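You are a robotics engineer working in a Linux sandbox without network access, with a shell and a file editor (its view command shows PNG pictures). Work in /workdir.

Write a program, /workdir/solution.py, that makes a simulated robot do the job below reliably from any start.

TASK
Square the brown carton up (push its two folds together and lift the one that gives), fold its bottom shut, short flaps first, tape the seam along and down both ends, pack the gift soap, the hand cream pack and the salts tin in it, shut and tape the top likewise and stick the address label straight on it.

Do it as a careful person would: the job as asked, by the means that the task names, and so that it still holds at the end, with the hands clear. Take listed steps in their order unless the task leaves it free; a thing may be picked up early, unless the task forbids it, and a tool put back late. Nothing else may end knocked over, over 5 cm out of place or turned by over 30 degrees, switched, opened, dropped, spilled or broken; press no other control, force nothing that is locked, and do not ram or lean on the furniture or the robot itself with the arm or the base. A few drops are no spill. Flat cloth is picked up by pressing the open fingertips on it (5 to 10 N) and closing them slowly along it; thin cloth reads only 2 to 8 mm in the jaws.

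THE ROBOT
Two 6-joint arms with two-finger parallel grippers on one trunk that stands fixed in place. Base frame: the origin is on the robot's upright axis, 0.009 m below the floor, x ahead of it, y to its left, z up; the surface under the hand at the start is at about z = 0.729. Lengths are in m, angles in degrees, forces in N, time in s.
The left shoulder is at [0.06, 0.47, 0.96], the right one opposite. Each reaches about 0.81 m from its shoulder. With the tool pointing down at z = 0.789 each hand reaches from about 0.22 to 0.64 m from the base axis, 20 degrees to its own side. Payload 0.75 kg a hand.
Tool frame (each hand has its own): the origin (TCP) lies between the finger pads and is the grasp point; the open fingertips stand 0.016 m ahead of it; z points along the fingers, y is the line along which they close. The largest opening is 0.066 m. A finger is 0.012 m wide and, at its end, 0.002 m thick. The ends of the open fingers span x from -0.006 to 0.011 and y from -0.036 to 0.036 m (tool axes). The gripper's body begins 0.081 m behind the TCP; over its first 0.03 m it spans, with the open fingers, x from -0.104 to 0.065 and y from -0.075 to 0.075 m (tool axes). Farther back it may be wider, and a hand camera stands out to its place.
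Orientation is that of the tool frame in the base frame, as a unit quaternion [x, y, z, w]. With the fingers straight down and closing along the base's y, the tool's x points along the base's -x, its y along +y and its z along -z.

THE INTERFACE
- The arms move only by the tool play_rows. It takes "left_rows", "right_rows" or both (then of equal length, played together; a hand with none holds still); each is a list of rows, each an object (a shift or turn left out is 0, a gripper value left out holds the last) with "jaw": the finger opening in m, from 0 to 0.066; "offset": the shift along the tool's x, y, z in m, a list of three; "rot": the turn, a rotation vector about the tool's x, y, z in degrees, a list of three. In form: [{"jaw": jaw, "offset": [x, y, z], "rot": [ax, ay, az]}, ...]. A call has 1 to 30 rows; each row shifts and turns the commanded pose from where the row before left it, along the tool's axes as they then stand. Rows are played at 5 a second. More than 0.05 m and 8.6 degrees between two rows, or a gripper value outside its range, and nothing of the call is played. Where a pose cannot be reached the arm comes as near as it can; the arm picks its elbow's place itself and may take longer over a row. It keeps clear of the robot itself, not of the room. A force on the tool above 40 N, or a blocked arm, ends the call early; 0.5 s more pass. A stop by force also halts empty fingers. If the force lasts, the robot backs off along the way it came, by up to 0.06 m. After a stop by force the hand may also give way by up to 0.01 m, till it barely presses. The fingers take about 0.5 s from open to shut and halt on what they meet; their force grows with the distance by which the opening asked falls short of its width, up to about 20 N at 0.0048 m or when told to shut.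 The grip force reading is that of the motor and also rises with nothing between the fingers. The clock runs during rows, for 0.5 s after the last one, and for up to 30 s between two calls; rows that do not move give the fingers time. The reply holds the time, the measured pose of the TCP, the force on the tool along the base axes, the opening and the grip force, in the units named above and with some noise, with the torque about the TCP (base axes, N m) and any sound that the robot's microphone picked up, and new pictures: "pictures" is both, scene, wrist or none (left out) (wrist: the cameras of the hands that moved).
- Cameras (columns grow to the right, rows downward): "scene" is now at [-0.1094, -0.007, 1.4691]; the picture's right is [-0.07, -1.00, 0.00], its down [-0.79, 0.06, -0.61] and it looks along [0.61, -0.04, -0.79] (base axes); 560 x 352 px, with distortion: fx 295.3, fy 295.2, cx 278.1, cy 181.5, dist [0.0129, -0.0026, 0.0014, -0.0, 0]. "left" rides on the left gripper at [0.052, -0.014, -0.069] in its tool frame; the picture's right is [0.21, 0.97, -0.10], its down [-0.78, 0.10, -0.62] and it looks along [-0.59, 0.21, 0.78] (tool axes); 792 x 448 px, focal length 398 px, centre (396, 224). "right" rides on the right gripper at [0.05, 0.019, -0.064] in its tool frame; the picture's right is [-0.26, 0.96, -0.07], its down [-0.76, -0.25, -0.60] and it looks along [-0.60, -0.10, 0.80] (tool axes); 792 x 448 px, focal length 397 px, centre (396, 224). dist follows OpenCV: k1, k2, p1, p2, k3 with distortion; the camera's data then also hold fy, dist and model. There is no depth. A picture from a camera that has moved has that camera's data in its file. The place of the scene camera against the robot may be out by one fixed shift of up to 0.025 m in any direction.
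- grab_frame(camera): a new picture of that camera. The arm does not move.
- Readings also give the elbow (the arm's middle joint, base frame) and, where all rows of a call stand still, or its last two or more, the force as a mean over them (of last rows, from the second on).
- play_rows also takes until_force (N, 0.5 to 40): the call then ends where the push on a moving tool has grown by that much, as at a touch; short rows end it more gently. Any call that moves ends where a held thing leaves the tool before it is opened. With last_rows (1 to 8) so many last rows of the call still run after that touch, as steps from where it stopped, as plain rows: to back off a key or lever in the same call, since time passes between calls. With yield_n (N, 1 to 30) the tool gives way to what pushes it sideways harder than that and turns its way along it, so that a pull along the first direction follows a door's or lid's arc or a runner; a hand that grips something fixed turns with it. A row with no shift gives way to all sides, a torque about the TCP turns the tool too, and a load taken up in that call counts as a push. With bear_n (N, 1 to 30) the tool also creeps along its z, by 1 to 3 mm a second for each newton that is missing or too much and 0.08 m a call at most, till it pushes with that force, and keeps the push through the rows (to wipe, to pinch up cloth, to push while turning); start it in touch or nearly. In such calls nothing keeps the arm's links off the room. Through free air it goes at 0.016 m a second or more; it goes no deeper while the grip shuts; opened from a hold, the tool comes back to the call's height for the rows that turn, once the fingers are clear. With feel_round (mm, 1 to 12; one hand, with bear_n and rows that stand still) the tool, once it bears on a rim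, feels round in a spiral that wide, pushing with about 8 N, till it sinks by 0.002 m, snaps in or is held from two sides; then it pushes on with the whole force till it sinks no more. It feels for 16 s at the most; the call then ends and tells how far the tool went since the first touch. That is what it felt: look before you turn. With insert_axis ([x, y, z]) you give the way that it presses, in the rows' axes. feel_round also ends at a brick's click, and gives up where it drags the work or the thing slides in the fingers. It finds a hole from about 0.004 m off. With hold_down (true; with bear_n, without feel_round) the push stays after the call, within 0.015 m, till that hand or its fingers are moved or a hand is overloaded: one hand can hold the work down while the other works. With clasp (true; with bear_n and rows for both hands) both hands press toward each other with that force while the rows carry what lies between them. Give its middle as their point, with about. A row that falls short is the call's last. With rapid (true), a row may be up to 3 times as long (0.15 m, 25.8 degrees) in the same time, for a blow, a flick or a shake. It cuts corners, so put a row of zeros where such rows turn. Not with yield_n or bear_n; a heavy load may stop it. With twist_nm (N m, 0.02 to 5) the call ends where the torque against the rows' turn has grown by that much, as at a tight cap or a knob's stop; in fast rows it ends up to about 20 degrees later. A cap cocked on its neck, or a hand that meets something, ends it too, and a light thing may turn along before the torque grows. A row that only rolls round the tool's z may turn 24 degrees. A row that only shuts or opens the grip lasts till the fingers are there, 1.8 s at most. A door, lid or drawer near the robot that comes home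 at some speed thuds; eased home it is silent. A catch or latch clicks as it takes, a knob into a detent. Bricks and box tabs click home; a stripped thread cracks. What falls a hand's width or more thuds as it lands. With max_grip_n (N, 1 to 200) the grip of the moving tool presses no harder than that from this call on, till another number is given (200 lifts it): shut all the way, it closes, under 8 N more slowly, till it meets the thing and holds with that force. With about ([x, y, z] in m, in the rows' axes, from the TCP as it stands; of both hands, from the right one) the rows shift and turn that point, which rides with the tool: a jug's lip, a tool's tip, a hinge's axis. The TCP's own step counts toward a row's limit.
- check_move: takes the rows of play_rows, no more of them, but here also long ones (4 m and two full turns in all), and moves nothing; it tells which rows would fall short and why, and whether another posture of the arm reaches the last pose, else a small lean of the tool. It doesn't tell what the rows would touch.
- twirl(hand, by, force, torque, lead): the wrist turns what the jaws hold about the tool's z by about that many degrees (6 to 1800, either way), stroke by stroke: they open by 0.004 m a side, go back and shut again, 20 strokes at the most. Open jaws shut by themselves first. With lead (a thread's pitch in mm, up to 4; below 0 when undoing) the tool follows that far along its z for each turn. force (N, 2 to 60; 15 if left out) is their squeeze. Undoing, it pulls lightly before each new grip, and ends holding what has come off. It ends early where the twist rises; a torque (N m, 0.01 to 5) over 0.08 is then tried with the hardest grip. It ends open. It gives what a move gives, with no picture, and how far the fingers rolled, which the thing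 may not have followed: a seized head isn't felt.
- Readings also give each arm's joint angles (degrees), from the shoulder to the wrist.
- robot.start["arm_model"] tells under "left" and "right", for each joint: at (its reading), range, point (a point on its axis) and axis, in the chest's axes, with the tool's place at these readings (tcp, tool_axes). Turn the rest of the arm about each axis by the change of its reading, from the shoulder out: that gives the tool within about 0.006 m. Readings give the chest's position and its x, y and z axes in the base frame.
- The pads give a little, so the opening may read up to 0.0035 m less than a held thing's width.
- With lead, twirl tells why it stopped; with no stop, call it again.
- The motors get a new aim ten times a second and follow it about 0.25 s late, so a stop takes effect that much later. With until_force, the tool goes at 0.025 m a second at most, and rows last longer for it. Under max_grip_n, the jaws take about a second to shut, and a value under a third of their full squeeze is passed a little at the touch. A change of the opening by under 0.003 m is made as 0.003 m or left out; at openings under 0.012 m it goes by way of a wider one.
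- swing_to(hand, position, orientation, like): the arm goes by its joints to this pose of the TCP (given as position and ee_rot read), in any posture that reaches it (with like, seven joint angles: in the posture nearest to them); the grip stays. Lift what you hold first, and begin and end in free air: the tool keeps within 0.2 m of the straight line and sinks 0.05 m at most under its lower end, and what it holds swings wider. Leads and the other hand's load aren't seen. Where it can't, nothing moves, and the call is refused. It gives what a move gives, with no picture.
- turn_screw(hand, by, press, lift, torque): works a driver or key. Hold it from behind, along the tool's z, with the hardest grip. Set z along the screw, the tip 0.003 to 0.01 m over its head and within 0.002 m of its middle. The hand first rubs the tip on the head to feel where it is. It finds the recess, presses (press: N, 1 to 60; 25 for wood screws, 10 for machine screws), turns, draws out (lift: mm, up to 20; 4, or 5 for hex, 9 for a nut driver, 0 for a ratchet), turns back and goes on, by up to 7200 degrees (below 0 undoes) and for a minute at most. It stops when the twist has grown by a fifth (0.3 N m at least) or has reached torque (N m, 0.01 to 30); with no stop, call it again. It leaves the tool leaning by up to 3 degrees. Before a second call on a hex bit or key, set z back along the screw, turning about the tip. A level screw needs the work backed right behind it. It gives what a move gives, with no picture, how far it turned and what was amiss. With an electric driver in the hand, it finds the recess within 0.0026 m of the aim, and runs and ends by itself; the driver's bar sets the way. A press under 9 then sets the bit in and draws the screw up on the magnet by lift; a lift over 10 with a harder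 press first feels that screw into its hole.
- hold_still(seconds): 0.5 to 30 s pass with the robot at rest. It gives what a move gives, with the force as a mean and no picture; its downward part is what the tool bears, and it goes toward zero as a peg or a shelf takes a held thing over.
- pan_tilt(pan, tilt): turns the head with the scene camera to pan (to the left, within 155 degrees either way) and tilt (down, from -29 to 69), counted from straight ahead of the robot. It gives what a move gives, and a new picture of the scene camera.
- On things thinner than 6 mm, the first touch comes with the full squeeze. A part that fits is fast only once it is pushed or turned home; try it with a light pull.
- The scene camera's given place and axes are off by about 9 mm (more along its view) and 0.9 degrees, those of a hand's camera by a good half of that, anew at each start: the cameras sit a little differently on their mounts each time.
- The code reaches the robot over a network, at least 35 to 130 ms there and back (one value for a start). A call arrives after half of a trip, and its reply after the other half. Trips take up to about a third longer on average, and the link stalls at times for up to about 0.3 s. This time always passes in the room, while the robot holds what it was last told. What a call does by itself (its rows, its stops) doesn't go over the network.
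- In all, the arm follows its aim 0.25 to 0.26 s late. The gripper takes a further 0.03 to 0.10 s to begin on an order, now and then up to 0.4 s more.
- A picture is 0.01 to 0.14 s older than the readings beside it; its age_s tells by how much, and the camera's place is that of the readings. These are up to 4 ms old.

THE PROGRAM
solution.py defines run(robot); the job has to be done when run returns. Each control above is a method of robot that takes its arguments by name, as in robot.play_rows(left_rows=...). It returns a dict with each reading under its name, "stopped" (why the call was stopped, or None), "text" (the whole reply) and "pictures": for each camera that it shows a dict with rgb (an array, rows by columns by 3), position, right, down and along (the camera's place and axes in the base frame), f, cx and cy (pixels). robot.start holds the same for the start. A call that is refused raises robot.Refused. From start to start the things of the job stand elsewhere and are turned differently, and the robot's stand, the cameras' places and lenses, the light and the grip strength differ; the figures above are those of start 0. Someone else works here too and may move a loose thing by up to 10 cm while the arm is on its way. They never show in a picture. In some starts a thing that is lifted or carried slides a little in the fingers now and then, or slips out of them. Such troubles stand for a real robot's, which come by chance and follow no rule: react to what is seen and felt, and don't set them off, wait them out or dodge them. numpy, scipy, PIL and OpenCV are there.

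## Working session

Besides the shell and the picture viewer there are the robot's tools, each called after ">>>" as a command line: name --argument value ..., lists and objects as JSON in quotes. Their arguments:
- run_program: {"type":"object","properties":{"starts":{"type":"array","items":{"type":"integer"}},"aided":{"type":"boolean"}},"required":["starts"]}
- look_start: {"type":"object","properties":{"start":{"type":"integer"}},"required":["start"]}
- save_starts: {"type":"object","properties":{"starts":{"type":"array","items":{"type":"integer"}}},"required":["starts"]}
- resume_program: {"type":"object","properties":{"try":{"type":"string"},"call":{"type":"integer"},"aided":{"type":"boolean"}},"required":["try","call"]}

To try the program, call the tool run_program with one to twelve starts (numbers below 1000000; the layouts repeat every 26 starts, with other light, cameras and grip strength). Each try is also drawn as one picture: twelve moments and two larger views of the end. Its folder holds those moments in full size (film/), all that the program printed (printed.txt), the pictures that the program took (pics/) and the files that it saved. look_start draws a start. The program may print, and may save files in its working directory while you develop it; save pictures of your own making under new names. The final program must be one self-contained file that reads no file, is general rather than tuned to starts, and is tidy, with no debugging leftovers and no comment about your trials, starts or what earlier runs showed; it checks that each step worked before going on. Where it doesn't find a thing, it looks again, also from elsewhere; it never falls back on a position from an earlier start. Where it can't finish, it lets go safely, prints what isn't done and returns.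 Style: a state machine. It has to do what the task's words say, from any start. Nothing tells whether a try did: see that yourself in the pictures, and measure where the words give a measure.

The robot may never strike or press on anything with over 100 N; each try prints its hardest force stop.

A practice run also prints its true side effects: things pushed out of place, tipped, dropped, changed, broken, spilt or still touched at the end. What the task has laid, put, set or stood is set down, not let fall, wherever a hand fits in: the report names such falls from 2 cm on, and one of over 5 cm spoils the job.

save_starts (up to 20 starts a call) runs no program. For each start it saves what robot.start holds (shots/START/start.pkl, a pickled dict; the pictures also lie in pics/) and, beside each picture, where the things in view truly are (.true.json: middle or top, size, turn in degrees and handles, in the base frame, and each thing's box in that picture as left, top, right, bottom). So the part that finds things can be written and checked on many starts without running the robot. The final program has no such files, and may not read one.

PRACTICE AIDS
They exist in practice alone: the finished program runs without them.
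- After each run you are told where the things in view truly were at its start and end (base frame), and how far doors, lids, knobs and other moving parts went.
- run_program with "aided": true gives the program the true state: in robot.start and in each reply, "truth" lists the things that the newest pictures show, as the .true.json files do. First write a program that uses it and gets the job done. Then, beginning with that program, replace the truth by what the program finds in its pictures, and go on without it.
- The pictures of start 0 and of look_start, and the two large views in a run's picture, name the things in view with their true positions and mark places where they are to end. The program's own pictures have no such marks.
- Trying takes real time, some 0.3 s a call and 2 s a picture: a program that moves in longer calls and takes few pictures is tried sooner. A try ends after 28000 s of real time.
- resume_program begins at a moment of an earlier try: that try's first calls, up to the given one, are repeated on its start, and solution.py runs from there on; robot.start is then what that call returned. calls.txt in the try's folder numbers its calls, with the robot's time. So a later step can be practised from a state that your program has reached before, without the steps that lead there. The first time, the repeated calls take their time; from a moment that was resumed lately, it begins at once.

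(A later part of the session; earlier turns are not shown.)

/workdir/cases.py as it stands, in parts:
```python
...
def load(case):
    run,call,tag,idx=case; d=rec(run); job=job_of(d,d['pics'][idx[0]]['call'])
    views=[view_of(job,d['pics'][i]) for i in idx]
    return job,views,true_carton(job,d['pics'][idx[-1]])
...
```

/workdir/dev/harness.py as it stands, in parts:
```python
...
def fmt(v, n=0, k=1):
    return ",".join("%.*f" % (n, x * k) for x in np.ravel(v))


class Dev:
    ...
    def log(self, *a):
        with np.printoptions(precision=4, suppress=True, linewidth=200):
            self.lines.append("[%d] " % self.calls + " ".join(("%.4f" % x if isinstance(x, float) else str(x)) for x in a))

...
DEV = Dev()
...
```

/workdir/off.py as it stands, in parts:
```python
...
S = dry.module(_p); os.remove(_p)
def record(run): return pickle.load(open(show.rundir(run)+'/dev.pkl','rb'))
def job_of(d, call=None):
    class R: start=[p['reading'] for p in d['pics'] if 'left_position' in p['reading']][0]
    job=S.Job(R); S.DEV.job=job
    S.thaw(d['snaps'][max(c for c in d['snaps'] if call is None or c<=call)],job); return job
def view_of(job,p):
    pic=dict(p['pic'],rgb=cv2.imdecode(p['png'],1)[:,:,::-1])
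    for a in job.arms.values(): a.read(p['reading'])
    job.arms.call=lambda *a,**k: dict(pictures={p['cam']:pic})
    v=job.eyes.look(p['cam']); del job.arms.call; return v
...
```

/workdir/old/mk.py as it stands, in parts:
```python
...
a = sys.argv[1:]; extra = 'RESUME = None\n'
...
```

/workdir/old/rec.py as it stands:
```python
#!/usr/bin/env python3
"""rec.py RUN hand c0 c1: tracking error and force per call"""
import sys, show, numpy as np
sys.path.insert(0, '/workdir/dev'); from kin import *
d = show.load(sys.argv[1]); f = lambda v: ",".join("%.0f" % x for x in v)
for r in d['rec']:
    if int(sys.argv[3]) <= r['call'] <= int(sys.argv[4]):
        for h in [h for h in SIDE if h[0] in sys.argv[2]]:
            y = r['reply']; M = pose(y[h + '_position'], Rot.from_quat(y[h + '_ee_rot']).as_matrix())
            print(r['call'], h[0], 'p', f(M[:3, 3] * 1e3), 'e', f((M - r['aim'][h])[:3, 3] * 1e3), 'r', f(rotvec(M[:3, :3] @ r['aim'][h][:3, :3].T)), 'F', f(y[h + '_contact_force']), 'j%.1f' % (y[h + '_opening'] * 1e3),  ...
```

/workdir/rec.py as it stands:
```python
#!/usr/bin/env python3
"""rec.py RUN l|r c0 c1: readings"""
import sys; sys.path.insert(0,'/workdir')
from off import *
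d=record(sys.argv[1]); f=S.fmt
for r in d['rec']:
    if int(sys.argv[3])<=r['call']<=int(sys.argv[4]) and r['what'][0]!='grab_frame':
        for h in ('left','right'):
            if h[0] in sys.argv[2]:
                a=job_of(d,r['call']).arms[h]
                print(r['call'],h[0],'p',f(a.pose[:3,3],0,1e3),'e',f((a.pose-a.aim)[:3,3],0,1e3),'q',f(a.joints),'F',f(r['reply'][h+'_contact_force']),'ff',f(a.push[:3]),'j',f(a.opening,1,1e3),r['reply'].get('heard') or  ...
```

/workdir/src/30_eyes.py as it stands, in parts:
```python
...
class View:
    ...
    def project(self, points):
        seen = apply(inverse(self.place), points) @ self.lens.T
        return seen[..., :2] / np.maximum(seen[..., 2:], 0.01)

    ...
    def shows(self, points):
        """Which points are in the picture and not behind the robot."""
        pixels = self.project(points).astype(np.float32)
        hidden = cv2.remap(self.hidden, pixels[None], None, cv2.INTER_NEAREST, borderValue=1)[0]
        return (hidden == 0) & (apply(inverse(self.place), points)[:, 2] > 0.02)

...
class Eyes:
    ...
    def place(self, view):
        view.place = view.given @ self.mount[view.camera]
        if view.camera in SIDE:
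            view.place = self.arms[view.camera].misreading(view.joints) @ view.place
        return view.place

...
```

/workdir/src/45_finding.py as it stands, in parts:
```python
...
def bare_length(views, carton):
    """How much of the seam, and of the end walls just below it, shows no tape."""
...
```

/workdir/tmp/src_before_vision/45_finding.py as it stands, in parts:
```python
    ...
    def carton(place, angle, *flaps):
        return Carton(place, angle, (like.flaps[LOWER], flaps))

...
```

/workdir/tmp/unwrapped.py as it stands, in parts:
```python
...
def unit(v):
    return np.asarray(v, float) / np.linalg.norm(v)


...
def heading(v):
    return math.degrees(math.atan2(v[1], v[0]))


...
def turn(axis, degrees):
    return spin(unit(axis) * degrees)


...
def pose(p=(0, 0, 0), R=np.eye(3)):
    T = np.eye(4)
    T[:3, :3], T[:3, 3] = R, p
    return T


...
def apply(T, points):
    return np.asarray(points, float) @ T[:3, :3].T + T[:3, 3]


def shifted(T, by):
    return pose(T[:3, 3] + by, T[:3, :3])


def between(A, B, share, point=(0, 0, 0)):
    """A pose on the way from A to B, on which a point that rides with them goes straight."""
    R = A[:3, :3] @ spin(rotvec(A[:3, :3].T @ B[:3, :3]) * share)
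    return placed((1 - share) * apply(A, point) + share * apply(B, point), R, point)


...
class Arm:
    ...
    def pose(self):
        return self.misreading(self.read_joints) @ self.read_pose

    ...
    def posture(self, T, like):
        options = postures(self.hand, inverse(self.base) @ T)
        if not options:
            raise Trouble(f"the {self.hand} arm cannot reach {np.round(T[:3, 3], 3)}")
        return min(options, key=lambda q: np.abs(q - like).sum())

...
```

```bash
cd /workdir && cat > tmp/tp1.py <<'P'
from off import *
import glob, itertools
out=[]
for dn in sorted(glob.glob('runs/084_start*')+glob.glob('runs/090_start*')):
    d=pickle.load(open(dn+'/dev.pkl','rb'))
    P=[p for p in d['pics'] if p['tag']=='check_tape']
    # groups of 6: left right scene | left scene right
    calls=sorted(d['snaps'])
    for g in range(0,min(len(P),12),6):
        G=P[g:g+6]
        nxt=min([c for c in calls if c>G[-1]['call']],default=calls[-1])
        job=job_of(d,nxt)
        views=[view_of(job,p) for p in G]
        out.append((dn.split('start')[1],g//6,job.carton,views))
        S.DEV.keep['tape']=[]
        b=S.bare_length(views[3:],job.carton)
        print(dn.split('start')[1],g//6,[p['cam'][0] for p in G],'%.2f'%b,' '.join('%2d'%(c*10) for c in S.DEV.keep['tape']))
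P
./py tmp/tp1.py 2>&1 | cut -c1-150 | head -60
```

```text
104 0 ['l', 'r', 's', 'l', 's', 'r'] 0.00  8  8  8  8  7  7  7  6  6  6  5  5  5  5  5  4  4  4  4  4  3 10  9  8  6  6  6
104 1 ['l', 'r', 's', 'l', 's', 'r'] 0.00  8  8  8  8  7  7  7  7  7  7  6  6  6  6  6  6  5  5  4  4  4  8  9  9  7  7  7
105 0 ['l', 'r', 's', 'l', 's', 'r'] 0.00 10  9  9  9  9  9  8  8  8  8  7  6  7  6  6  6  6  6  6  6  5 15 13 13  8  7  7
105 1 ['l', 'r', 's', 'l', 's', 'r'] 0.00 10 10 10  9  9  9  9  9  9  8  8  8  7  7  7  7  7  7  7  7  6 13 12 12  8  8  9
106 0 ['l', 'r', 's', 'l', 's', 'r'] 0.00 12 12 12 12 11 12 11 11 11 10 10  9  9  9  8  8  8  8  8  8  7 16 15 13  7  7  7
106 1 ['l', 'r', 's', 'l', 's', 'r'] 0.00 12 12 12 12 11 11 10 10 10 10  9  9  8  8  8  7  7  7  7  7  7 15 12 12  8  8  9
107 0 ['l', 'r', 's', 'l', 's', 'r'] 0.00  9  9  9  8  8  8  9  8  8  8  8  7  7  7  7  7  7  6  6  7  6 10 10 10  9  9  9
107 1 ['l', 'r', 's', 'l', 's', 'r'] 0.00  9  9  8  8  8  9  8  8  8  8  7  8  7  7  7  7  7  7  7  7  7 10 10 10 11 11 11
108 0 ['l', 'r', 's', 'l', 's', 'r'] 0.00  7  7  7  7  7  7  7  7  7  6  6  6  6  6  5  6  5  5  5  5  5  9  9  9  7  7  7
108 1 ['l', 'r', 's', 'l', 's', 'r'] 0.00  7  7  7  7  7  7  7  6  6  6  6  6  6  6  6  6  6  5  5  5  5  7  9  8  7  7  8
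109 0 ['l', 'r', 's', 'l', 's', 'r'] 0.00  9  8  9  9  8  9  8  8  7  8  7  7  7  7  6  6  6  6  6  6  6 14 14 13  7  7  7
109 1 ['l', 'r', 's', 'l', 's', 'r'] 0.00  9  9  8  8  8  8  8  8  8  7  7  7  7  7  7  7  6  6  6  6  6 15 14 14  8  8  8
110 0 ['l', 'r', 's', 'l', 's', 'r'] 0.00 11 11 10 10 10 10 10 10  9  9  9  8  8  8  7  7  7  7  7  7  7 11 11 11  5  5  5
110 1 ['l', 'r', 's', 'l', 's', 'r'] 0.00 11 10 10 10 10  9  9  9  8  8  8  7  7  7  7  7  7  6  6  6  6 10  9  9  8  8  8
111 0 ['l', 'r', 's', 'l', 's', 'r'] 0.00 10 10 10 10 10 10 10 10 10  9  9  9  9  8  8  9  8  9  9  9  8 15 18 17  7  6  6
111 1 ['l', 'r', 's', 'l', 's', 'r'] 0.00 10 10 10 11 10 10 10 10  9 10 10 10  9  9  9  9  9  9  9  8  8 13 15 16  7  7  9
112 0 ['l', 'r', 's', 'l', 's', 'r'] 0.00  9  9  9  8  8  8  8  7  7  6  6  6  5  5  5  5  4  4  4  4  4 16 14 13  7  7  8
112 1 ['l', 'r', 's', 'l', 's', 'r'] 0.00 10 10  9  9  9  9  9  8  8  7  7  7  7  7  7  6  6  6  6  5  5 14 13 13 10 10 10
113 0 ['l', 'r', 's', 'l', 's', 'r'] 0.00 11 11 10 10 10  9  9  9  9  9  8  8  8  8  7  7  7  7  6  6  7 16 15 15 11 10  9
113 1 ['l', 'r', 's', 'l', 's', 'r'] 0.00 10 10 10 10  9  9  9  9  8  8  8  8  8  8  8  8  7  7  7  7  7 16 17 16 12 12 12
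114 0 ['l', 'r', 's', 'l', 's', 'r'] 0.00  8  8  7  7  7  7  7  7  6  6  6  6  6  5  5  5  4  4  4  4  4  9  9  8  6  6  7
114 1 ['l', 'r', 's', 'l', 's', 'r'] 0.00  8  8  7  7  7  7  7  6  6  6  6  5  5  5  5  4  4  4  4  4  4  8  8  8  7  7  7
115 0 ['l', 'r', 's', 'l', 's', 'r'] 0.00  7  7  7  7  6  6  6  6  5  5  5  5  5  5  4  4  4  4  4  4  4  6  6  6  4  5  4
115 1 ['l', 'r', 's', 'l', 's', 'r'] 0.00  6  6  6  6  6  6  6  5  5  5  5  5  5  4  4  4  4  4  4  4  4  6  6  6  6  6  6
116 0 ['l', 'r', 's', 'l', 's', 'r'] 0.00  9  9  9  9  9  9  8  8  8  7  7  7  6  6  6  5  5  5  5  5  5 10  9  9 11 10 11
116 1 ['l', 'r', 's', 'l', 's', 'r'] 0.00  9  9  9  9  8  8  7  7  7  7  6  6  6  6  5  5  5  5  4  4  4 10  9  9 12 12 12
117 0 ['l', 'r', 's', 'l', 's', 'r'] 0.02 10 10 10 10 10 10 10  9  9  8  8  8  8  7  7  7  7  6  6  6  7 10 12 11  3  3  3
117 1 ['l', 'r', 's', 'l', 'r', 's'] 0.00 10 10 10 10 10 10 10 10 10 10 10 10 10  9 10 10 10 10 10 10 10 10 12 11 -1 -1 -1
118 0 ['l', 'r', 's', 'l', 's', 'r'] 0.00  8  8  8  8  8  8  8  8  7  8  8  7  7  7  7  7  7  7  7  7  7  8  8  8  7  5  6
118 1 ['l', 'r', 's', 'l', 's', 'r'] 0.00  8  8  8  8  8  8  8  8  8  7  8  8  8  7  7  7  7  7  7  7  7  8  9  8  8  9  9
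119 0 ['l', 'r', 's', 'l', 's', 'r'] 0.00  8  9  9  9  9  8  9  8  8  8  8  8  8  7  7  7  7  7  7  7  7 12 13 12  6  4  4
119 1 ['l', 'r', 's', 'l', 's', 'r'] 0.00  8  8  8  8  7  8  8  8  8  8  7  8  7  7  6  7  7  6  6  6  6 12 14 13 10 10 10
120 0 ['l', 'r', 's', 'l', 's', 'r'] 0.00  9  8  8  8  8  7  7  6  6  6  6  6  5  5  5  5  5  5  5  5  5 10  9  9  8  7  7
120 1 ['l', 'r', 's', 'l', 's', 'r'] 0.00  8  8  8  7  7  7  6  6  6  6  6  6  6  6  5  5  5  5  5  5  5  9 10 10  9  9 12
121 0 ['l', 'r', 's', 'l', 's', 'r'] 0.00  8  7  7  7  7  7  7  7  7  7  7  6  6  6  6  6  6  6  5  5  5  7  7  7  6  6  6
121 1 ['l', 'r', 's', 'l', 's', 'r'] 0.00  8  7  7  8  8  7  8  7  7  7  7  7  6  6  6  6  6  6  6  6  6  7  7  7  6  7  7
122 0 ['l', 'r', 's', 'l', 's', 'r'] 0.00  8  8  8  8  8  8  7  7  7  7  6  6  6  6  6  5  5  5  5  5  5 10 11 11  5  6  6
122 1 ['l', 'r', 's', 'l', 's', 'r'] 0.00  8  8  8  8  8  7  7  7  7  6  6  6  6  6  5  5  5  5  5  5  5 11 11 11  9  9  9
123 0 ['l', 'r', 's', 'l', 's', 'r'] 0.00 10  9  9  9  9  9  9  9  8  8  8  7  7  7  6  6  6  6  6  5  6 11 11 10  9  8  8
123 1 ['l', 'r', 's', 'l', 's', 'r'] 0.00 10  9  9  9  9  9  8  8  8  7  8  7  6  7  6  6  6  5  6  5  5  9  9  8 11 11 11
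124 0 ['l', 'r', 's', 'l', 's', 'r'] 0.00 11 10 10 11 10 10 10 10 10  9  9  8  8  8  8  8  9  9  9  9  8 11 13 14  8  7  8
124 1 ['l', 'r', 's', 'l', 's', 'r'] 0.00 10 10 10 10 10 10 10 10 10  9  9  9  8  8  8  9  9  9  9  9  9 12 12 13 10 10  9
125 0 ['l', 'r', 's', 'l', 's', 'r'] 0.00  8  8  8  8  7  7  7  7  7  6  6  6  6  6  6  5  5  5  5  5  9  8  8  7  4  4  5
125 1 ['l', 'r', 's', 'l', 's', 'r'] 0.00  8  8  7  8  7  7  7  7  6  6  6  6  6  6  6  6  6  5  5  5  5  6  6  6  6  6  7
126 0 ['l', 'r', 's', 'l', 's', 'r'] 0.00 12 11 11 11 11 10 10 10 10 10 10  9  9  9  8  8  8  8  8  8  9 11 11 10  7  7  7
126 1 ['l', 'r', 's', 'l', 's', 'r'] 0.00 12 12 11 11 11 11 11 10 10  9  9  9  9  9  8  8  8  8  8  8  7 13  9  9  8  9 10
127 0 ['l', 'r', 's', 'l', 's', 'r'] 0.00 10 10  9  9  9  9  9  9  8  8  8  7  7  7  6  6  6  5  5  5  5 11 11 11  8  8  9
127 1 ['l', 'r', 's', 'l', 's', 'r'] 0.00 10 10  9  9 10  9  9  9  9  9  9  8  8  8  8  7  7  7  6  6  6 11 12 12  9 10  9
```

```bash
cd /workdir && cat > tmp/tp2.py <<'P'
from off import *
import glob, itertools
from numpy import log
def contrast(views,place,y0=0):
    cs=[]
    for view, side in itertools.product(views, (-1, 1)):
        points = S.apply(place, np.outer(np.r_[-6:7:3, 42:55:3], side * 0.001 * S.EY))
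        if S.unit((view.place - place)[:3, 3]) @ place[:3, 2] > 0.2 and view.shows(points).all():
            columns, rows = view.project(points).astype(int).T
            red, _, blue = np.log(view.rgb[rows, columns].T + 10.0)
            cs.append(abs(np.median((red - blue)[:5]) - np.median((red - blue)[5:])))
    return max(cs,default=-0.1)
for dn in sorted(glob.glob('runs/084_start*')+glob.glob('runs/090_start*')):
    d=pickle.load(open(dn+'/dev.pkl','rb'))
    P=[p for p in d['pics'] if p['tag']=='check_tape']
    calls=sorted(d['snaps'])
    G=P[:6]
    nxt=min([c for c in calls if c>G[-1]['call']],default=calls[-1])
    job=job_of(d,nxt)
    views=[view_of(job,p) for p in G][3:]
    top=job.carton.top()
    neg=[contrast(views,top @ S.pose((end * (S.LONG / 2 + S.CARD), 0, -depth), S.turn(S.EY, 90 * end))) for end in (-1, 1) for depth in (0.07,0.08,0.09,0.1)]
    # bare seam: pictures of take_gun
    Q=[p for p in d['pics'] if p['tag']=='take_gun'][:3]
    nxt=min([c for c in calls if c>Q[-1]['call']]); job=job_of(d,nxt)
    views=[view_of(job,p) for p in Q]; top=job.carton.top()
    seam=[contrast(views,top@S.pose(x*S.EX)) for x in np.linspace(-0.1,0.1,21)]
    print(dn.split('start')[1],' '.join('%2d'%(c*100) for c in neg),'|',' '.join('%2d'%(c*100) for c in seam))
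P
./py tmp/tp2.py 2>&1 | cut -c1-150 | head -40
```

```text
104  4  1  5  5 10 13  9  7 | -10  8 13 11 16 16 11 10  3 11 19 17 15 12  9  6  3  4  2  2  3
105 13  3  3  5  4  4  3  2 | -10 12 13 14 14 14 15 11 11  5  8 15 18 18 17 13 10  9  7  7  4
106  8  4  7  4  2  2  3  0 | 20 13 17 23 16 15 15 15 12  5 13 19 21 24 17 14 13 15  9 10  3
107  6  1  2  4  7  7  5  1 | -10  8 11 16 17 14 16 18 13  7 14 17 17 19 20 16 14 13  8  7  3
108  8  4  7  2  6  6  7  2 | -10 15 10 19 11  7  7  8  8  7  3 10 13 11 12 13 11 12  9  7  5
109  8  3  9  5  8  8  8  5 |  3 15 10 13 17 15 13 15  9  6  6 16 20 19 18 17 13 13 12  7  3
110 12  2  2  8  7  5  4  9 |  0 15 14 17 18 17 19 16  9  6 13 18 19 17 12 10  8  9  5  4  3
111  8  2  2  3 18 16 13  6 | 17 44 40 16 17 15 13 10  9  8 15 21 17 18 15 11 10  6  3  4  3
112 10  1  8  4 14 14 15  6 |  2 11 16 10 13 11 13 10  7  6 14 14 15 12 10  5  4  3  2  6  4
113  9  4  4  7 20 20 21 15 | 19 25 21 19 17 16 12 16  9  1 15 17 19 26 20 14  8  5  3  9  7
114  5  4  6  7  7  7  5  3 | 11  6  2  7  6  8  6  5  7 10 10 11  8  8  6  5  2  6  3  4  3
115 12  3  5  5 10 12 10  6 |  4  5  9  7  3  6  5  5  6  5  5  9  9  7  6  6  6  7  5  8  2
116  3  3  8  3 11 10 10  4 |  0  8 14 20 19 16 16  9  6 14 25 24 20 17 13  6  3  3  4  4  3
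117  5  5  4 12  3  4  4  0 | 38 23 10 23 13 10 12  6 11  8 16 16 18 18 12 10 10  7  7  8  7
118  2  3  3  6 17 16 11  9 | 15 15 27 20 22 24 22 25 12  9 15 20 25 25 23 17 11 11  3  3  2
119  4  1  5  7 38 36 33 23 | 23 39 28 26 25 25 22 19  9  8 17 22 21 17 15  9  6  3  3  2  3
120  9  0  2  3 26 26 22 16 | -10 21 22 20 11 10 14 12  9  2  6 12 11 11  9  5  5  4  1  3  1
121  9  7  5  7  3  5  3  0 |  4 13  7  6  8  4  4  8 10 10 10 11 13 14 10  9  8  9  5  5  2
122 12  6  5  9  0  2  3  2 | 16  9 17  7  5  6  5 10 13  4 10 10  9 13  9  9  4  9  2  6  1
123  5  1  5  4 15 16 12  8 |  8 18 19 18 19 16 15 15 16 11  7 13 12 15 16 12 15 15 10  8  5
124 26 10 10  9 12 12  8  8 | -10 14 14 18 17 18 17 15 13 11 21 29 27 25 26 22 19 19 16  8  1
125  8  4  9  6  4  2  2  0 | 10 15 18 19 14 18 15 18 15  3  4 10 11 14 16 13 12 11  8  8  4
126  7  2 13  7 18 20 12  6 | -10 38 31 56 20 22 23 20 17  7  7 14 17 19 17 15 14 12  6  4  3
127  9  5  3 10  0  0  2  1 | -10 10 14 19 17 20 19 17  7  7 18 23 22 20 16 10  6  5  2  4  3
```

```bash
cd /workdir && for s in 120 127; do grep -n -B14 -A4 'TROUBLE return_gun' runs/090_start$s/log.txt | cut -c1-150 | head -24; done; grep -n "shifted(down, GUN_HOVER)\]" solution.py
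```

```text
39-[199]  r p 366,-68,901 e 2.4,1.0,3.8 r 1,-0,-0 F -4,-4,7 j66.1
40-[199] == hold_shut t=345
41-[203]  l p 319,19,916 e 3.1,2.6,1.5 r -0,-1,-0 F 3,-3,10 j54.4
42-[203]  r p 366,-68,897 e 1.7,1.4,0.5 r 0,-0,-0 F -2,-1,3 j65.7
43-[204] == take_gun t=356
44-[218]  r p 361,-293,753 e 2.0,0.9,2.0 r 0,-0,0 F -6,-4,8 j51.7
45-[223] == tape t=378
46-[311] heard snap
47-[319] == return_gun t=463
48-[323] down -1
49-[324] down 1
50-[325] down 1
51-[326] down 1
52-[327] down 1
53:[330] TROUBLE return_gun:1661 move:346 play:331 Trouble('right hand out of reach, approached as far as the arm can')
54-[337] == return_gun t=487
55-[337] == check_tape t=487
56-[346] bare 0.0000
57-[346] == turn_over t=503
--
122-[553]  r p 368,-75,828 e -1.3,-1.0,5.4 r 0,-0,-0 F -7,-8,10 j66.1
123-[553] == hold_shut t=897
124-[557]  l p 323,16,842 e 4.1,-0.3,1.8 r -0,-1,0 F 0,4,12 j54.7
125-[557]  r p 367,-75,823 e -1.7,-1.4,0.0 r -0,0,0 F -3,-4,4 j65.9
36-[199]  l p 321,2,910 e 3.2,2.3,1.1 r -0,-1,0 F 0,2,11 j54.3
37-[199]  r p 365,-88,890 e -0.2,-0.7,-1.4 r 0,0,-0 F -3,-4,4 j66.0
38-[200] == take_gun t=364
39-[211]  r p 302,-328,750 e -2.5,-0.0,-0.6 r 0,-0,0 F 0,0,5 j54.9
40-[215] == take_gun t=388
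41-[229]  r p 373,-332,743 e -2.0,0.2,-0.9 r 0,-0,0 F -4,-2,8 j51.9
42-[234] == tape t=411
43-[325] heard snap
44-[333] == return_gun t=502
45-[337] down -1
46-[338] down -1
47-[339] down -1
48-[340] down -1
49-[341] down -1
50:[344] TROUBLE return_gun:1661 move:346 play:331 Trouble('right hand out of reach, approached as far as the arm can')
51-[351] == return_gun t=531
52-[351] == check_tape t=531
53-[360] bare 0.0000
54-[360] == turn_over t=546
--
119-[557]  r p 370,-71,822 e -0.1,0.8,5.1 r 1,-0,-0 F -4,-6,10 j66.0
120-[557] == hold_shut t=940
121-[561]  l p 327,19,836 e 4.9,-1.0,2.0 r -0,-1,0 F 0,1,10 j54.9
122-[561]  r p 369,-72,816 e -1.3,-0.0,-0.4 r 0,-0,-0 F -2,-4,3 j66.0
1661:            arms.move({"right": [down @ pose(GUN_WAY_OUT), shifted(down, GUN_HOVER)]}, speed=0.08)
```

```bash
cd /workdir && ./rec.py 90:120 r 318 340 | cut -c1-170; ./rec.py 90:127 r 332 352 | cut -c1-170;  ./rec.py 90:126 r 318 345 | cut -c1-170 | head -30; grep -n 'return_gun' runs/090_start126/log.txt
```

```text
318 r p 125,-45,1096 e 1,1,0 q 104,2,99,-58,75,34 F -4,16,-2 ff 0,0,4 j 22.9  
319 r p 299,-188,1140 e -0,-1,-0 q 53,-23,108,-8,53,-19 F 0,2,-11 ff 0,0,4 j 22.3  
320 r p 357,-291,980 e 1,2,0 q 52,-16,138,-66,42,-83 F -1,2,2 ff 0,0,4 j 22.1  
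323 r p 369,-294,830 e -0,0,-1 q 50,14,145,-111,41,-23 F -6,-5,2 ff 0,0,4 j 22.1  
324 r p 371,-294,807 e 2,0,1 q 50,20,145,-117,43,-16 F -5,-5,4 ff 0,0,4 j 22.1  
325 r p 370,-295,788 e 1,-0,1 q 50,25,144,-120,46,-11 F -2,-6,4 ff 0,0,4 j 22.1  
326 r p 371,-294,769 e 2,0,1 q 50,30,143,-123,48,-6 F -4,-5,4 ff 0,0,4 j 22.1  
327 r p 371,-292,752 e 2,2,1 q 50,34,142,-126,49,-3 F -3,-3,5 ff 0,0,4 j 22.1  
328 r p 371,-292,751 e 2,2,-0 q 50,34,142,-126,49,-2 F -0,-2,-0 ff 0,0,0 j 22.1  
329 r p 371,-292,751 e 2,2,-0 q 50,34,142,-126,49,-2 F -1,-2,0 ff 0,0,0 j 50.2  
330 r p 346,-293,811 e -23,1,-170 q 54,18,148,-112,45,-15 F 5,5,-12 ff 0,0,0 j 50.2  
331 r p 346,-293,811 e -0,-0,0 q 54,18,148,-112,45,-15 F 4,7,-11 ff 0,0,0 j 50.2  
332 r p 346,-293,811 e -1,-0,0 q 54,18,148,-112,44,-15 F 4,6,-10 ff 0,0,0 j 65.2  
333 r p 346,-290,825 e -0,3,-124 q 55,15,148,-110,44,-18 F 4,5,-10 ff 0,0,0 j 65.2  
334 r p 346,-289,835 e -0,1,10 q 55,12,148,-108,43,-22 F 4,8,-9 ff 0,0,0 j 65.2  
335 r p 346,-289,835 e -0,1,0 q 55,12,148,-108,43,-22 F 3,6,-11 ff 0,0,0 j 65.2  
336 r p 346,-289,835 e -0,1,0 q 55,12,148,-108,43,-22 F 3,7,-9 ff 0,0,0 j 65.2  
337 r p 346,-289,835 e -0,1,0 q 55,12,148,-108,43,-22 F 5,7,-10 ff 0,0,0 j 65.2  
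338 r p 308,-294,1039 e -1,-3,-0 q 26,-14,111,15,79,-55 F 0,1,-7 ff 0,0,0 j 65.2  
332 r p 124,-63,1089 e 1,2,-2 q 105,0,101,-58,78,34 F -2,15,-3 ff 0,0,4 j 23.7  
333 r p 300,-205,1133 e 1,1,-4 q 52,-25,110,-10,55,-20 F 1,0,-10 ff 0,0,4 j 23.7  
334 r p 316,-329,973 e 0,2,-0 q 58,-25,149,-69,49,-75 F 4,7,-2 ff 0,0,4 j 22.8  
337 r p 370,-331,823 e 0,1,-1 q 43,13,149,-120,39,-17 F -5,-5,4 ff 0,0,4 j 22.8  
338 r p 370,-331,797 e 0,0,-1 q 43,20,149,-126,43,-8 F -4,-4,4 ff 0,0,4 j 22.8  
339 r p 369,-329,778 e -1,2,-1 q 43,25,148,-130,45,-3 F -4,-3,5 ff 0,0,4 j 22.8  
340 r p 370,-330,759 e 0,1,-1 q 43,30,147,-132,48,0 F -3,-3,4 ff 0,0,4 j 22.8  
341 r p 371,-329,742 e 1,2,-1 q 43,35,146,-134,50,4 F -2,-2,5 ff 0,0,4 j 22.8  
342 r p 371,-329,742 e 1,2,-2 q 43,35,146,-134,50,4 F -0,-1,6 ff 0,0,0 j 22.8  
343 r p 371,-329,742 e 1,2,-2 q 43,35,146,-134,50,4 F 0,0,-1 ff 0,0,0 j 49.8  
344 r p 347,-331,801 e -23,0,-173 q 47,18,152,-122,43,-9 F 4,4,-12 ff 0,0,0 j 49.8  
345 r p 347,-331,801 e -0,-0,-0 q 47,18,152,-121,43,-9 F 3,5,-12 ff 0,0,0 j 49.8  
346 r p 347,-331,801 e -0,-0,-0 q 47,18,152,-122,43,-8 F -0,-0,1 ff 0,0,0 j 64.8  
347 r p 346,-332,949 e -1,-1,5 q 47,-19,147,-71,38,-73 F 1,0,-8 ff 0,0,0 j 64.8  
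348 r p 347,-332,953 e 0,-1,10 q 47,-19,146,-68,39,-76 F 2,0,-7 ff 0,0,0 j 64.8  
349 r p 347,-332,953 e 0,-1,0 q 47,-19,146,-68,39,-76 F 2,0,-8 ff 0,0,0 j 64.8  
350 r p 347,-332,953 e 0,-1,0 q 47,-19,146,-68,39,-76 F 2,0,-8 ff 0,0,0 j 64.8  
351 r p 347,-332,953 e 0,-1,0 q 47,-19,146,-68,39,-76 F 2,0,-9 ff 0,0,0 j 64.8  
352 r p 306,-309,1032 e 0,-1,-2 q 26,-16,113,10,78,-51 F -8,-3,-5 ff 0,0,0 j 64.8  
320 r p 428,-331,820 e -0,-0,-3 q 29,16,142,-145,30,-16 F 2,1,2 ff 0,0,4 j 22.0  
321 r p 427,-332,794 e -2,-1,-5 q 29,22,142,-150,35,-9 F -6,-4,4 ff 0,0,4 j 22.0  
322 r p 427,-332,774 e -1,-1,-4 q 29,27,142,-153,39,-6 F -6,-3,5 ff 0,0,4 j 22.0  
323 r p 427,-331,756 e -2,-1,-4 q 29,31,141,-155,41,-4 F -5,-3,6 ff 0,0,4 j 22.0  
324 r p 429,-331,743 e 1,-0,0 q 29,35,140,-156,44,-2 F -6,-3,9 ff 0,0,4 j 22.0  
325 r p 430,-330,743 e 2,0,-0 q 29,35,139,-156,45,-2 F -7,-5,12 ff 0,0,0 j 21.8  
326 r p 428,-330,740 e -0,1,-3 q 29,35,139,-156,45,-2 F -4,-0,7 ff 0,0,0 j 49.9  
327 r p 424,-332,968 e -4,-1,-5 q 29,-12,135,-60,20,-106 F 1,-0,-7 ff 0,0,0 j 49.9  
328 r p 308,-292,1031 e -3,-2,-6 q 28,-13,110,12,79,-53 F 0,0,-7 ff 0,0,0 j 65.9  
329 r p 309,-291,1040 e -2,-1,2 q 28,-13,109,12,80,-53 F -4,-2,-6 ff 0,0,0 j 65.9  
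335 r p 521,-197,936 e -1,-0,2 q 23,38,58,23,84,-120 F -19,-6,-2 ff 0,0,0 j 65.9  
337 r p 312,-290,1039 e 1,-0,1 q 28,-12,108,12,81,-53 F 11,4,4 ff 0,0,0 j 65.9  
338 r p 311,-290,1039 e 1,-1,1 q 28,-12,108,12,81,-53 F 11,4,5 ff 0,0,0 j 65.9  
342 r p 333,-138,935 e 22,151,-103 q 41,2,138,-47,-28,31 F 0,3,5 ff 0,0,0 j 65.9  
343 r p 333,-138,935 e 1,-0,1 q 41,2,138,-47,-28,31 F 1,1,4 ff 0,0,0 j 65.9  
344 r p 343,-113,835 e -1,-1,1 q 43,24,134,-28,-42,11 F -5,-5,6 ff 0,0,0 j 0.0  
42:[316] == return_gun t=442
109:[638] == return_gun t=927
```

```bash
cd /workdir && sed -n '329,336p' runs/090_start120/calls.txt | cut -c1-300; cat rec.py; sed -n 1,200p dev/harness.py
```

```text
329 477.3 s play_rows
330 478.8 s play_rows
331 480.9 s hold_still
332 482.0 s play_rows
333 483.0 s play_rows
334 483.8 s swing_to
335 484.7 s play_rows
336 486.6 s play_rows
#!/usr/bin/env python3
"""rec.py RUN l|r c0 c1: readings"""
import sys; sys.path.insert(0,'/workdir')
from off import *
d=record(sys.argv[1]); f=S.fmt
for r in d['rec']:
    if int(sys.argv[3])<=r['call']<=int(sys.argv[4]) and r['what'][0]!='grab_frame':
        for h in ('left','right'):
            if h[0] in sys.argv[2]:
                a=job_of(d,r['call']).arms[h]
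                print(r['call'],h[0],'p',f(a.pose[:3,3],0,1e3),'e',f((a.pose-a.aim)[:3,3],0,1e3),'q',f(a.joints),'F',f(r['reply'][h+'_contact_force']),'ff',f(a.push[:3]),'j',f(a.opening,1,1e3),r['reply'].get('heard') or '',(r['reply'].get('stopped') or '')[:int(sys.argv[5]) if len(sys.argv)>5 else 0])


# ================================================================ development harness (not in the final program)
import sys, pickle, os, traceback, time, base64, zlib, copy


def freeze(o):
    if isinstance(o, View): return None
    if isinstance(o, Arms): return ("@Arms", {h: freeze(a) for h, a in o.items()}, o.heard)
    if type(o).__module__ == Job.__module__ and hasattr(o, "__dict__"):
        return ("@obj", type(o).__name__, {k: freeze(v) for k, v in vars(o).items() if not (k in ("arms", "eyes") and not isinstance(o, Job))})
    if isinstance(o, dict): return {k: freeze(v) for k, v in o.items()}
    if isinstance(o, list): return [freeze(v) for v in o]
    return copy.deepcopy(o)


def thaw(o, job):
    if isinstance(o, tuple) and len(o) and isinstance(o[0], str) and o[0] == "@Arms":
        for h, a in o[1].items(): vars(job.arms[h]).update(a[2])
        job.arms.heard = o[2]
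        return job.arms
    if isinstance(o, tuple) and len(o) and isinstance(o[0], str) and o[0] == "@obj":
        x = job if o[1] == "Job" else job.eyes if o[1] == "Eyes" else object.__new__(globals()[o[1]])
        vars(x).update({k: thaw(v, job) for k, v in o[2].items()})
        return x
    if isinstance(o, dict): return {k: thaw(v, job) for k, v in o.items()}
    if isinstance(o, list): return [thaw(v, job) for v in o]
    return o


def fmt(v, n=0, k=1):
    return ",".join("%.*f" % (n, x * k) for x in np.ravel(v))


class Dev:
    def __init__(self):
        self.rec, self.lines, self.pics, self.calls, self.truth, self.fresh, self.keep, self.job, self.snaps = [], [], [], 0, {}, {}, {}, None, {}
        self.now = {}; self.keep['held'] = np.eye(4), 0

    def __getattr__(self, name):
        return lambda *a, **k: None

    def wrap(self, robot):
        dev = self

        class W:
            Refused = robot.Refused
            start = robot.start

            def __getattr__(self, name):
                def call(**kw):
                    dev.calls += 1
                    try:
                        r = getattr(robot, name)(**kw)
                    except robot.Refused as e:
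                        dev.log("REFUSED", name, e)
                        raise
                    dev.seen(r)
                    dev.rec.append(dict(call=dev.calls, what=(name, {k: len(v) if k.endswith("_rows") else v for k, v in kw.items()}), state=dev.job and dev.job.state,
                                        reply={k: v for k, v in r.items() if k not in ("pictures", "text") or k == "text" and r.get("stopped")}))
                    if dev.job:
                        for h, a in dev.job.arms.items():
                            if h + "_position" in r: a.read(r)
                        dev.mark()
                    if r.get("heard") and str(r["heard"]).strip("[]', rip"): dev.log("heard", r["heard"])
                    if r.get("stopped"): dev.log("STOPPED", r["stopped"])
                    return r
                return call
        self.robot = W()
        self.seen(robot.start)
        return self.robot

    def trouble(self):
        self.log("TROUBLE", " ".join("%s:%d" % (f.name, f.lineno) for f in traceback.extract_tb(sys.exc_info()[2])[1:]), repr(sys.exc_info()[1]))
        if globals().get("DRY") or self.job.troubles >= 4 and "true_carton" in globals(): raise Halt()

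    def mark(self):
        self.snaps[self.calls] = freeze(self.job)

    def seen(self, r):
        self.now = {**self.now, **r}
        if r.get("truth"):
            self.fresh = {t["name"]: t for t in r["truth"]}
            self.truth.update(self.fresh)
        for cam, p in (r.get("pictures") or {}).items():
            self.pics.append(dict(call=self.calls, cam=cam, tag=self.job.state if self.job else "", truth=dict(self.truth), fresh=list(self.fresh),
                                  reading={k: v for k, v in self.now.items() if k not in ("pictures", "truth", "text", "arm_model")},
                                  png=cv2.imencode(".png", p["rgb"][:, :, ::-1])[1], pic={k: v for k, v in p.items() if k != "rgb"}))

    def log(self, *a):
        with np.printoptions(precision=4, suppress=True, linewidth=200):
            self.lines.append("[%d] " % self.calls + " ".join(("%.4f" % x if isinstance(x, float) else str(x)) for x in a))

    def snap(self, cam="scene", tag=""):
        if "true_carton" not in globals(): return
        v = self.job.eyes.look(cam)
        self.pics[-1]["tag"] += ":" + tag
        return v

    def state(self, tag, hands=("left", "right")):
        for h in hands:
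            a = self.job.arms[h]; M = a.pose
            self.log(tag, h[0], "p", fmt(M[:3, 3], 0, 1e3), "e", fmt((M - a.aim)[:3, 3], 1, 1e3), "r", fmt(rotvec(M[:3, :3] @ a.aim[:3, :3].T)),
                     "F", fmt(self.now[h + "_contact_force"]), "j%.1f" % (a.opening * 1000))

    def save(self):
        pickle.dump(dict(rec=self.rec, pics=self.pics, snaps=self.snaps, keep=self.keep, truth0=RESUME["truth"] if RESUME else {}), open("dev.pkl", "wb"))
        open("log.txt", "w").write("\n".join(self.lines) + "\n")


DEV = Dev()


class Halt(BaseException):
    pass


def enter(job):
    DEV.mark()
    DEV.log("==", job.state, "t=%.0f" % DEV.now.get("time_s", 0))
    if job.state in STOP and DEV.rec: raise Halt()


def run(robot):
    if RESUME:
        DEV.calls = RESUME["call"]; DEV.truth = dict(RESUME["truth"])
    robot = DEV.wrap(robot)
    try:
        if RESUME: robot.start = DEV.now = {**RESUME["reading"], **robot.start}
        job = DEV.job = Job(robot)
        if RESUME:
            thaw(RESUME["job"], job)
            job.state = FIRST or job.state; job.visits = collections.Counter(job.visits); job.misses = collections.Counter(job.misses)
        if hasattr(job, "work"):
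            job.work()
        else:
            while job.state:
                enter(job); job.visits[job.state] += 1
                job.state = getattr(job, job.state)()
    except Halt:
        pass
    except Exception:
        DEV.log("TROUBLE", " ".join("%s:%d" % (f.name, f.lineno) for f in traceback.extract_tb(sys.exc_info()[2])[1:]), repr(sys.exc_info()[1]))
        print("ERR")
    DEV.save()
```

```bash
cd /workdir && ./py - <<'P' 2>&1 | cut -c1-400 | head -70
from off import *
import glob
for run in ('90:120','90:127'):
    d=record(run)
    for r in d['rec']:
        ks=[k for k in r['reply'] if 'reach' in k]
        if ks: print(run,r['call'],r['what'],{k:r['reply'][k] for k in ks})
# all the ways out
for dn in sorted(glob.glob('runs/084_start*')+glob.glob('runs/090_start*')):
    d=pickle.load(open(dn+'/dev.pkl','rb'))
    R=[r for r in d['rec'] if r['state']=='return_gun' and r['what'][0]=='play_rows' and r['what'][1].get('right_rows')==2 and r['reply']['right_opening']>0.04]
    r=R[0]; a=job_of(d,r['call']).arms['right']
    out=a.aim@S.pose(S.GUN_WAY_OUT); hov=S.shifted(a.aim,S.GUN_HOVER)
    qs=np.array([a.posture(S.between(out,hov,t),a.joints) for t in np.linspace(0,1,11)])
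    print(dn.split('start')[1],S.fmt(a.aim[:3,3],0,1e3),'yaw %.0f'%S.heading(a.aim[:,2]),'q3max %.0f'%qs[:,2].max(),'q(0.15)',S.fmt(a.posture(S.between(out,hov,0.15),a.joints)),'wrist',S.fmt(S.apply(S.between(out,hov,0.15),-0.2*S.EZ),0,1e3))
P
```

```text
90:120 330 ('play_rows', {'right_rows': 16}) {'right hand out of reach, approached as far as the arm can': "row 5 (row 5: the arm would meet the robot's body; short by 0.004 m and 0.0 degrees)"}
90:120 333 ('play_rows', {'right_rows': 10}) {'right hand out of reach, approached as far as the arm can': "row 2 (row 2: the arm would meet the robot's body; short by 0.009 m and 0.0 degrees)"}
90:120 684 ('play_rows', {'right_rows': 16}) {'right hand out of reach, approached as far as the arm can': "row 5 (row 5: the arm would meet the robot's body; short by 0.012 m and 0.0 degrees)"}
90:127 344 ('play_rows', {'right_rows': 16}) {'right hand out of reach, approached as far as the arm can': "row 5 (row 5: the arm would meet the robot's body; short by 0.003 m and 0.0 degrees)"}
90:127 688 ('play_rows', {'right_rows': 16}) {'right hand out of reach, approached as far as the arm can': "row 5 (row 5: the arm would meet the robot's body; short by 0.012 m and 0.0 degrees)"}
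104 386,-321,763 yaw -6 q3max 147 q(0.15) 47,7,147,-101,38,-35 wrist 217,-304,982
105 389,-328,749 yaw 7 q3max 153 q(0.15) 38,8,153,-136,35,-16 wrist 217,-348,965
106 386,-382,755 yaw 4 q3max 159 q(0.15) 26,4,159,-149,35,-9 wrist 211,-395,969
107 381,-289,754 yaw 10 q3max 151 q(0.15) 45,8,151,-131,35,-18 wrist 209,-322,968
108 443,-238,748 yaw 3 q3max 132 q(0.15) 47,20,131,-110,35,-34 wrist 266,-249,959
109 397,-303,744 yaw -4 q3max 144 q(0.15) 47,13,144,-108,39,-26 wrist 225,-292,961
110 428,-300,756 yaw 5 q3max 143 q(0.15) 38,12,142,-124,30,-29 wrist 257,-314,973
111 494,-313,745 yaw 6 q3max 134 q(0.15) 28,19,133,-138,26,-22 wrist 320,-331,960
112 394,-306,750 yaw -3 q3max 145 q(0.15) 46,11,145,-106,35,-33 wrist 228,-298,972
113 474,-278,747 yaw 5 q3max 133 q(0.15) 36,19,132,-124,29,-29 wrist 300,-294,961
114 457,-333,755 yaw -12 q3max 136 q(0.15) 38,16,136,-104,38,-35 wrist 283,-296,966
115 417,-275,748 yaw 12 q3max 145 q(0.15) 41,14,145,-138,35,-17 wrist 241,-313,957
116 420,-349,745 yaw 1 q3max 149 q(0.15) 33,12,149,-135,36,-18 wrist 245,-352,958
117 370,-364,758 yaw -5 q3max 157 q(0.15) 42,4,156,-116,39,-23 wrist 196,-347,973
118 533,-243,758 yaw 11 q3max 118 q(0.15) 32,23,117,-113,17,-52 wrist 369,-274,979
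119 481,-278,763 yaw -4 q3max 127 q(0.15) 39,18,126,-97,31,-49 wrist 313,-266,982
120 369,-294,751 yaw -2 q3max 148 q(0.15) 54,11,148,-107,42,-25 wrist 192,-290,963
121 420,-272,745 yaw 7 q3max 142 q(0.15) 44,15,141,-124,34,-23 wrist 246,-293,959
122 442,-309,759 yaw 2 q3max 141 q(0.15) 37,13,141,-122,31,-30 wrist 268,-316,974
123 399,-302,755 yaw 13 q3max 151 q(0.15) 37,8,150,-143,31,-18 wrist 231,-342,971
124 429,-327,745 yaw 10 q3max 149 q(0.15) 30,13,148,-152,35,-8 wrist 253,-359,955
125 420,-288,760 yaw 4 q3max 143 q(0.15) 42,11,142,-117,32,-30 wrist 248,-301,977
126 428,-330,743 yaw 7 q3max 146 q(0.15) 31,12,146,-141,29,-19 wrist 262,-350,965
127 370,-331,744 yaw -3 q3max 153 q(0.15) 46,9,152,-115,39,-19 wrist 199,-324,962
```

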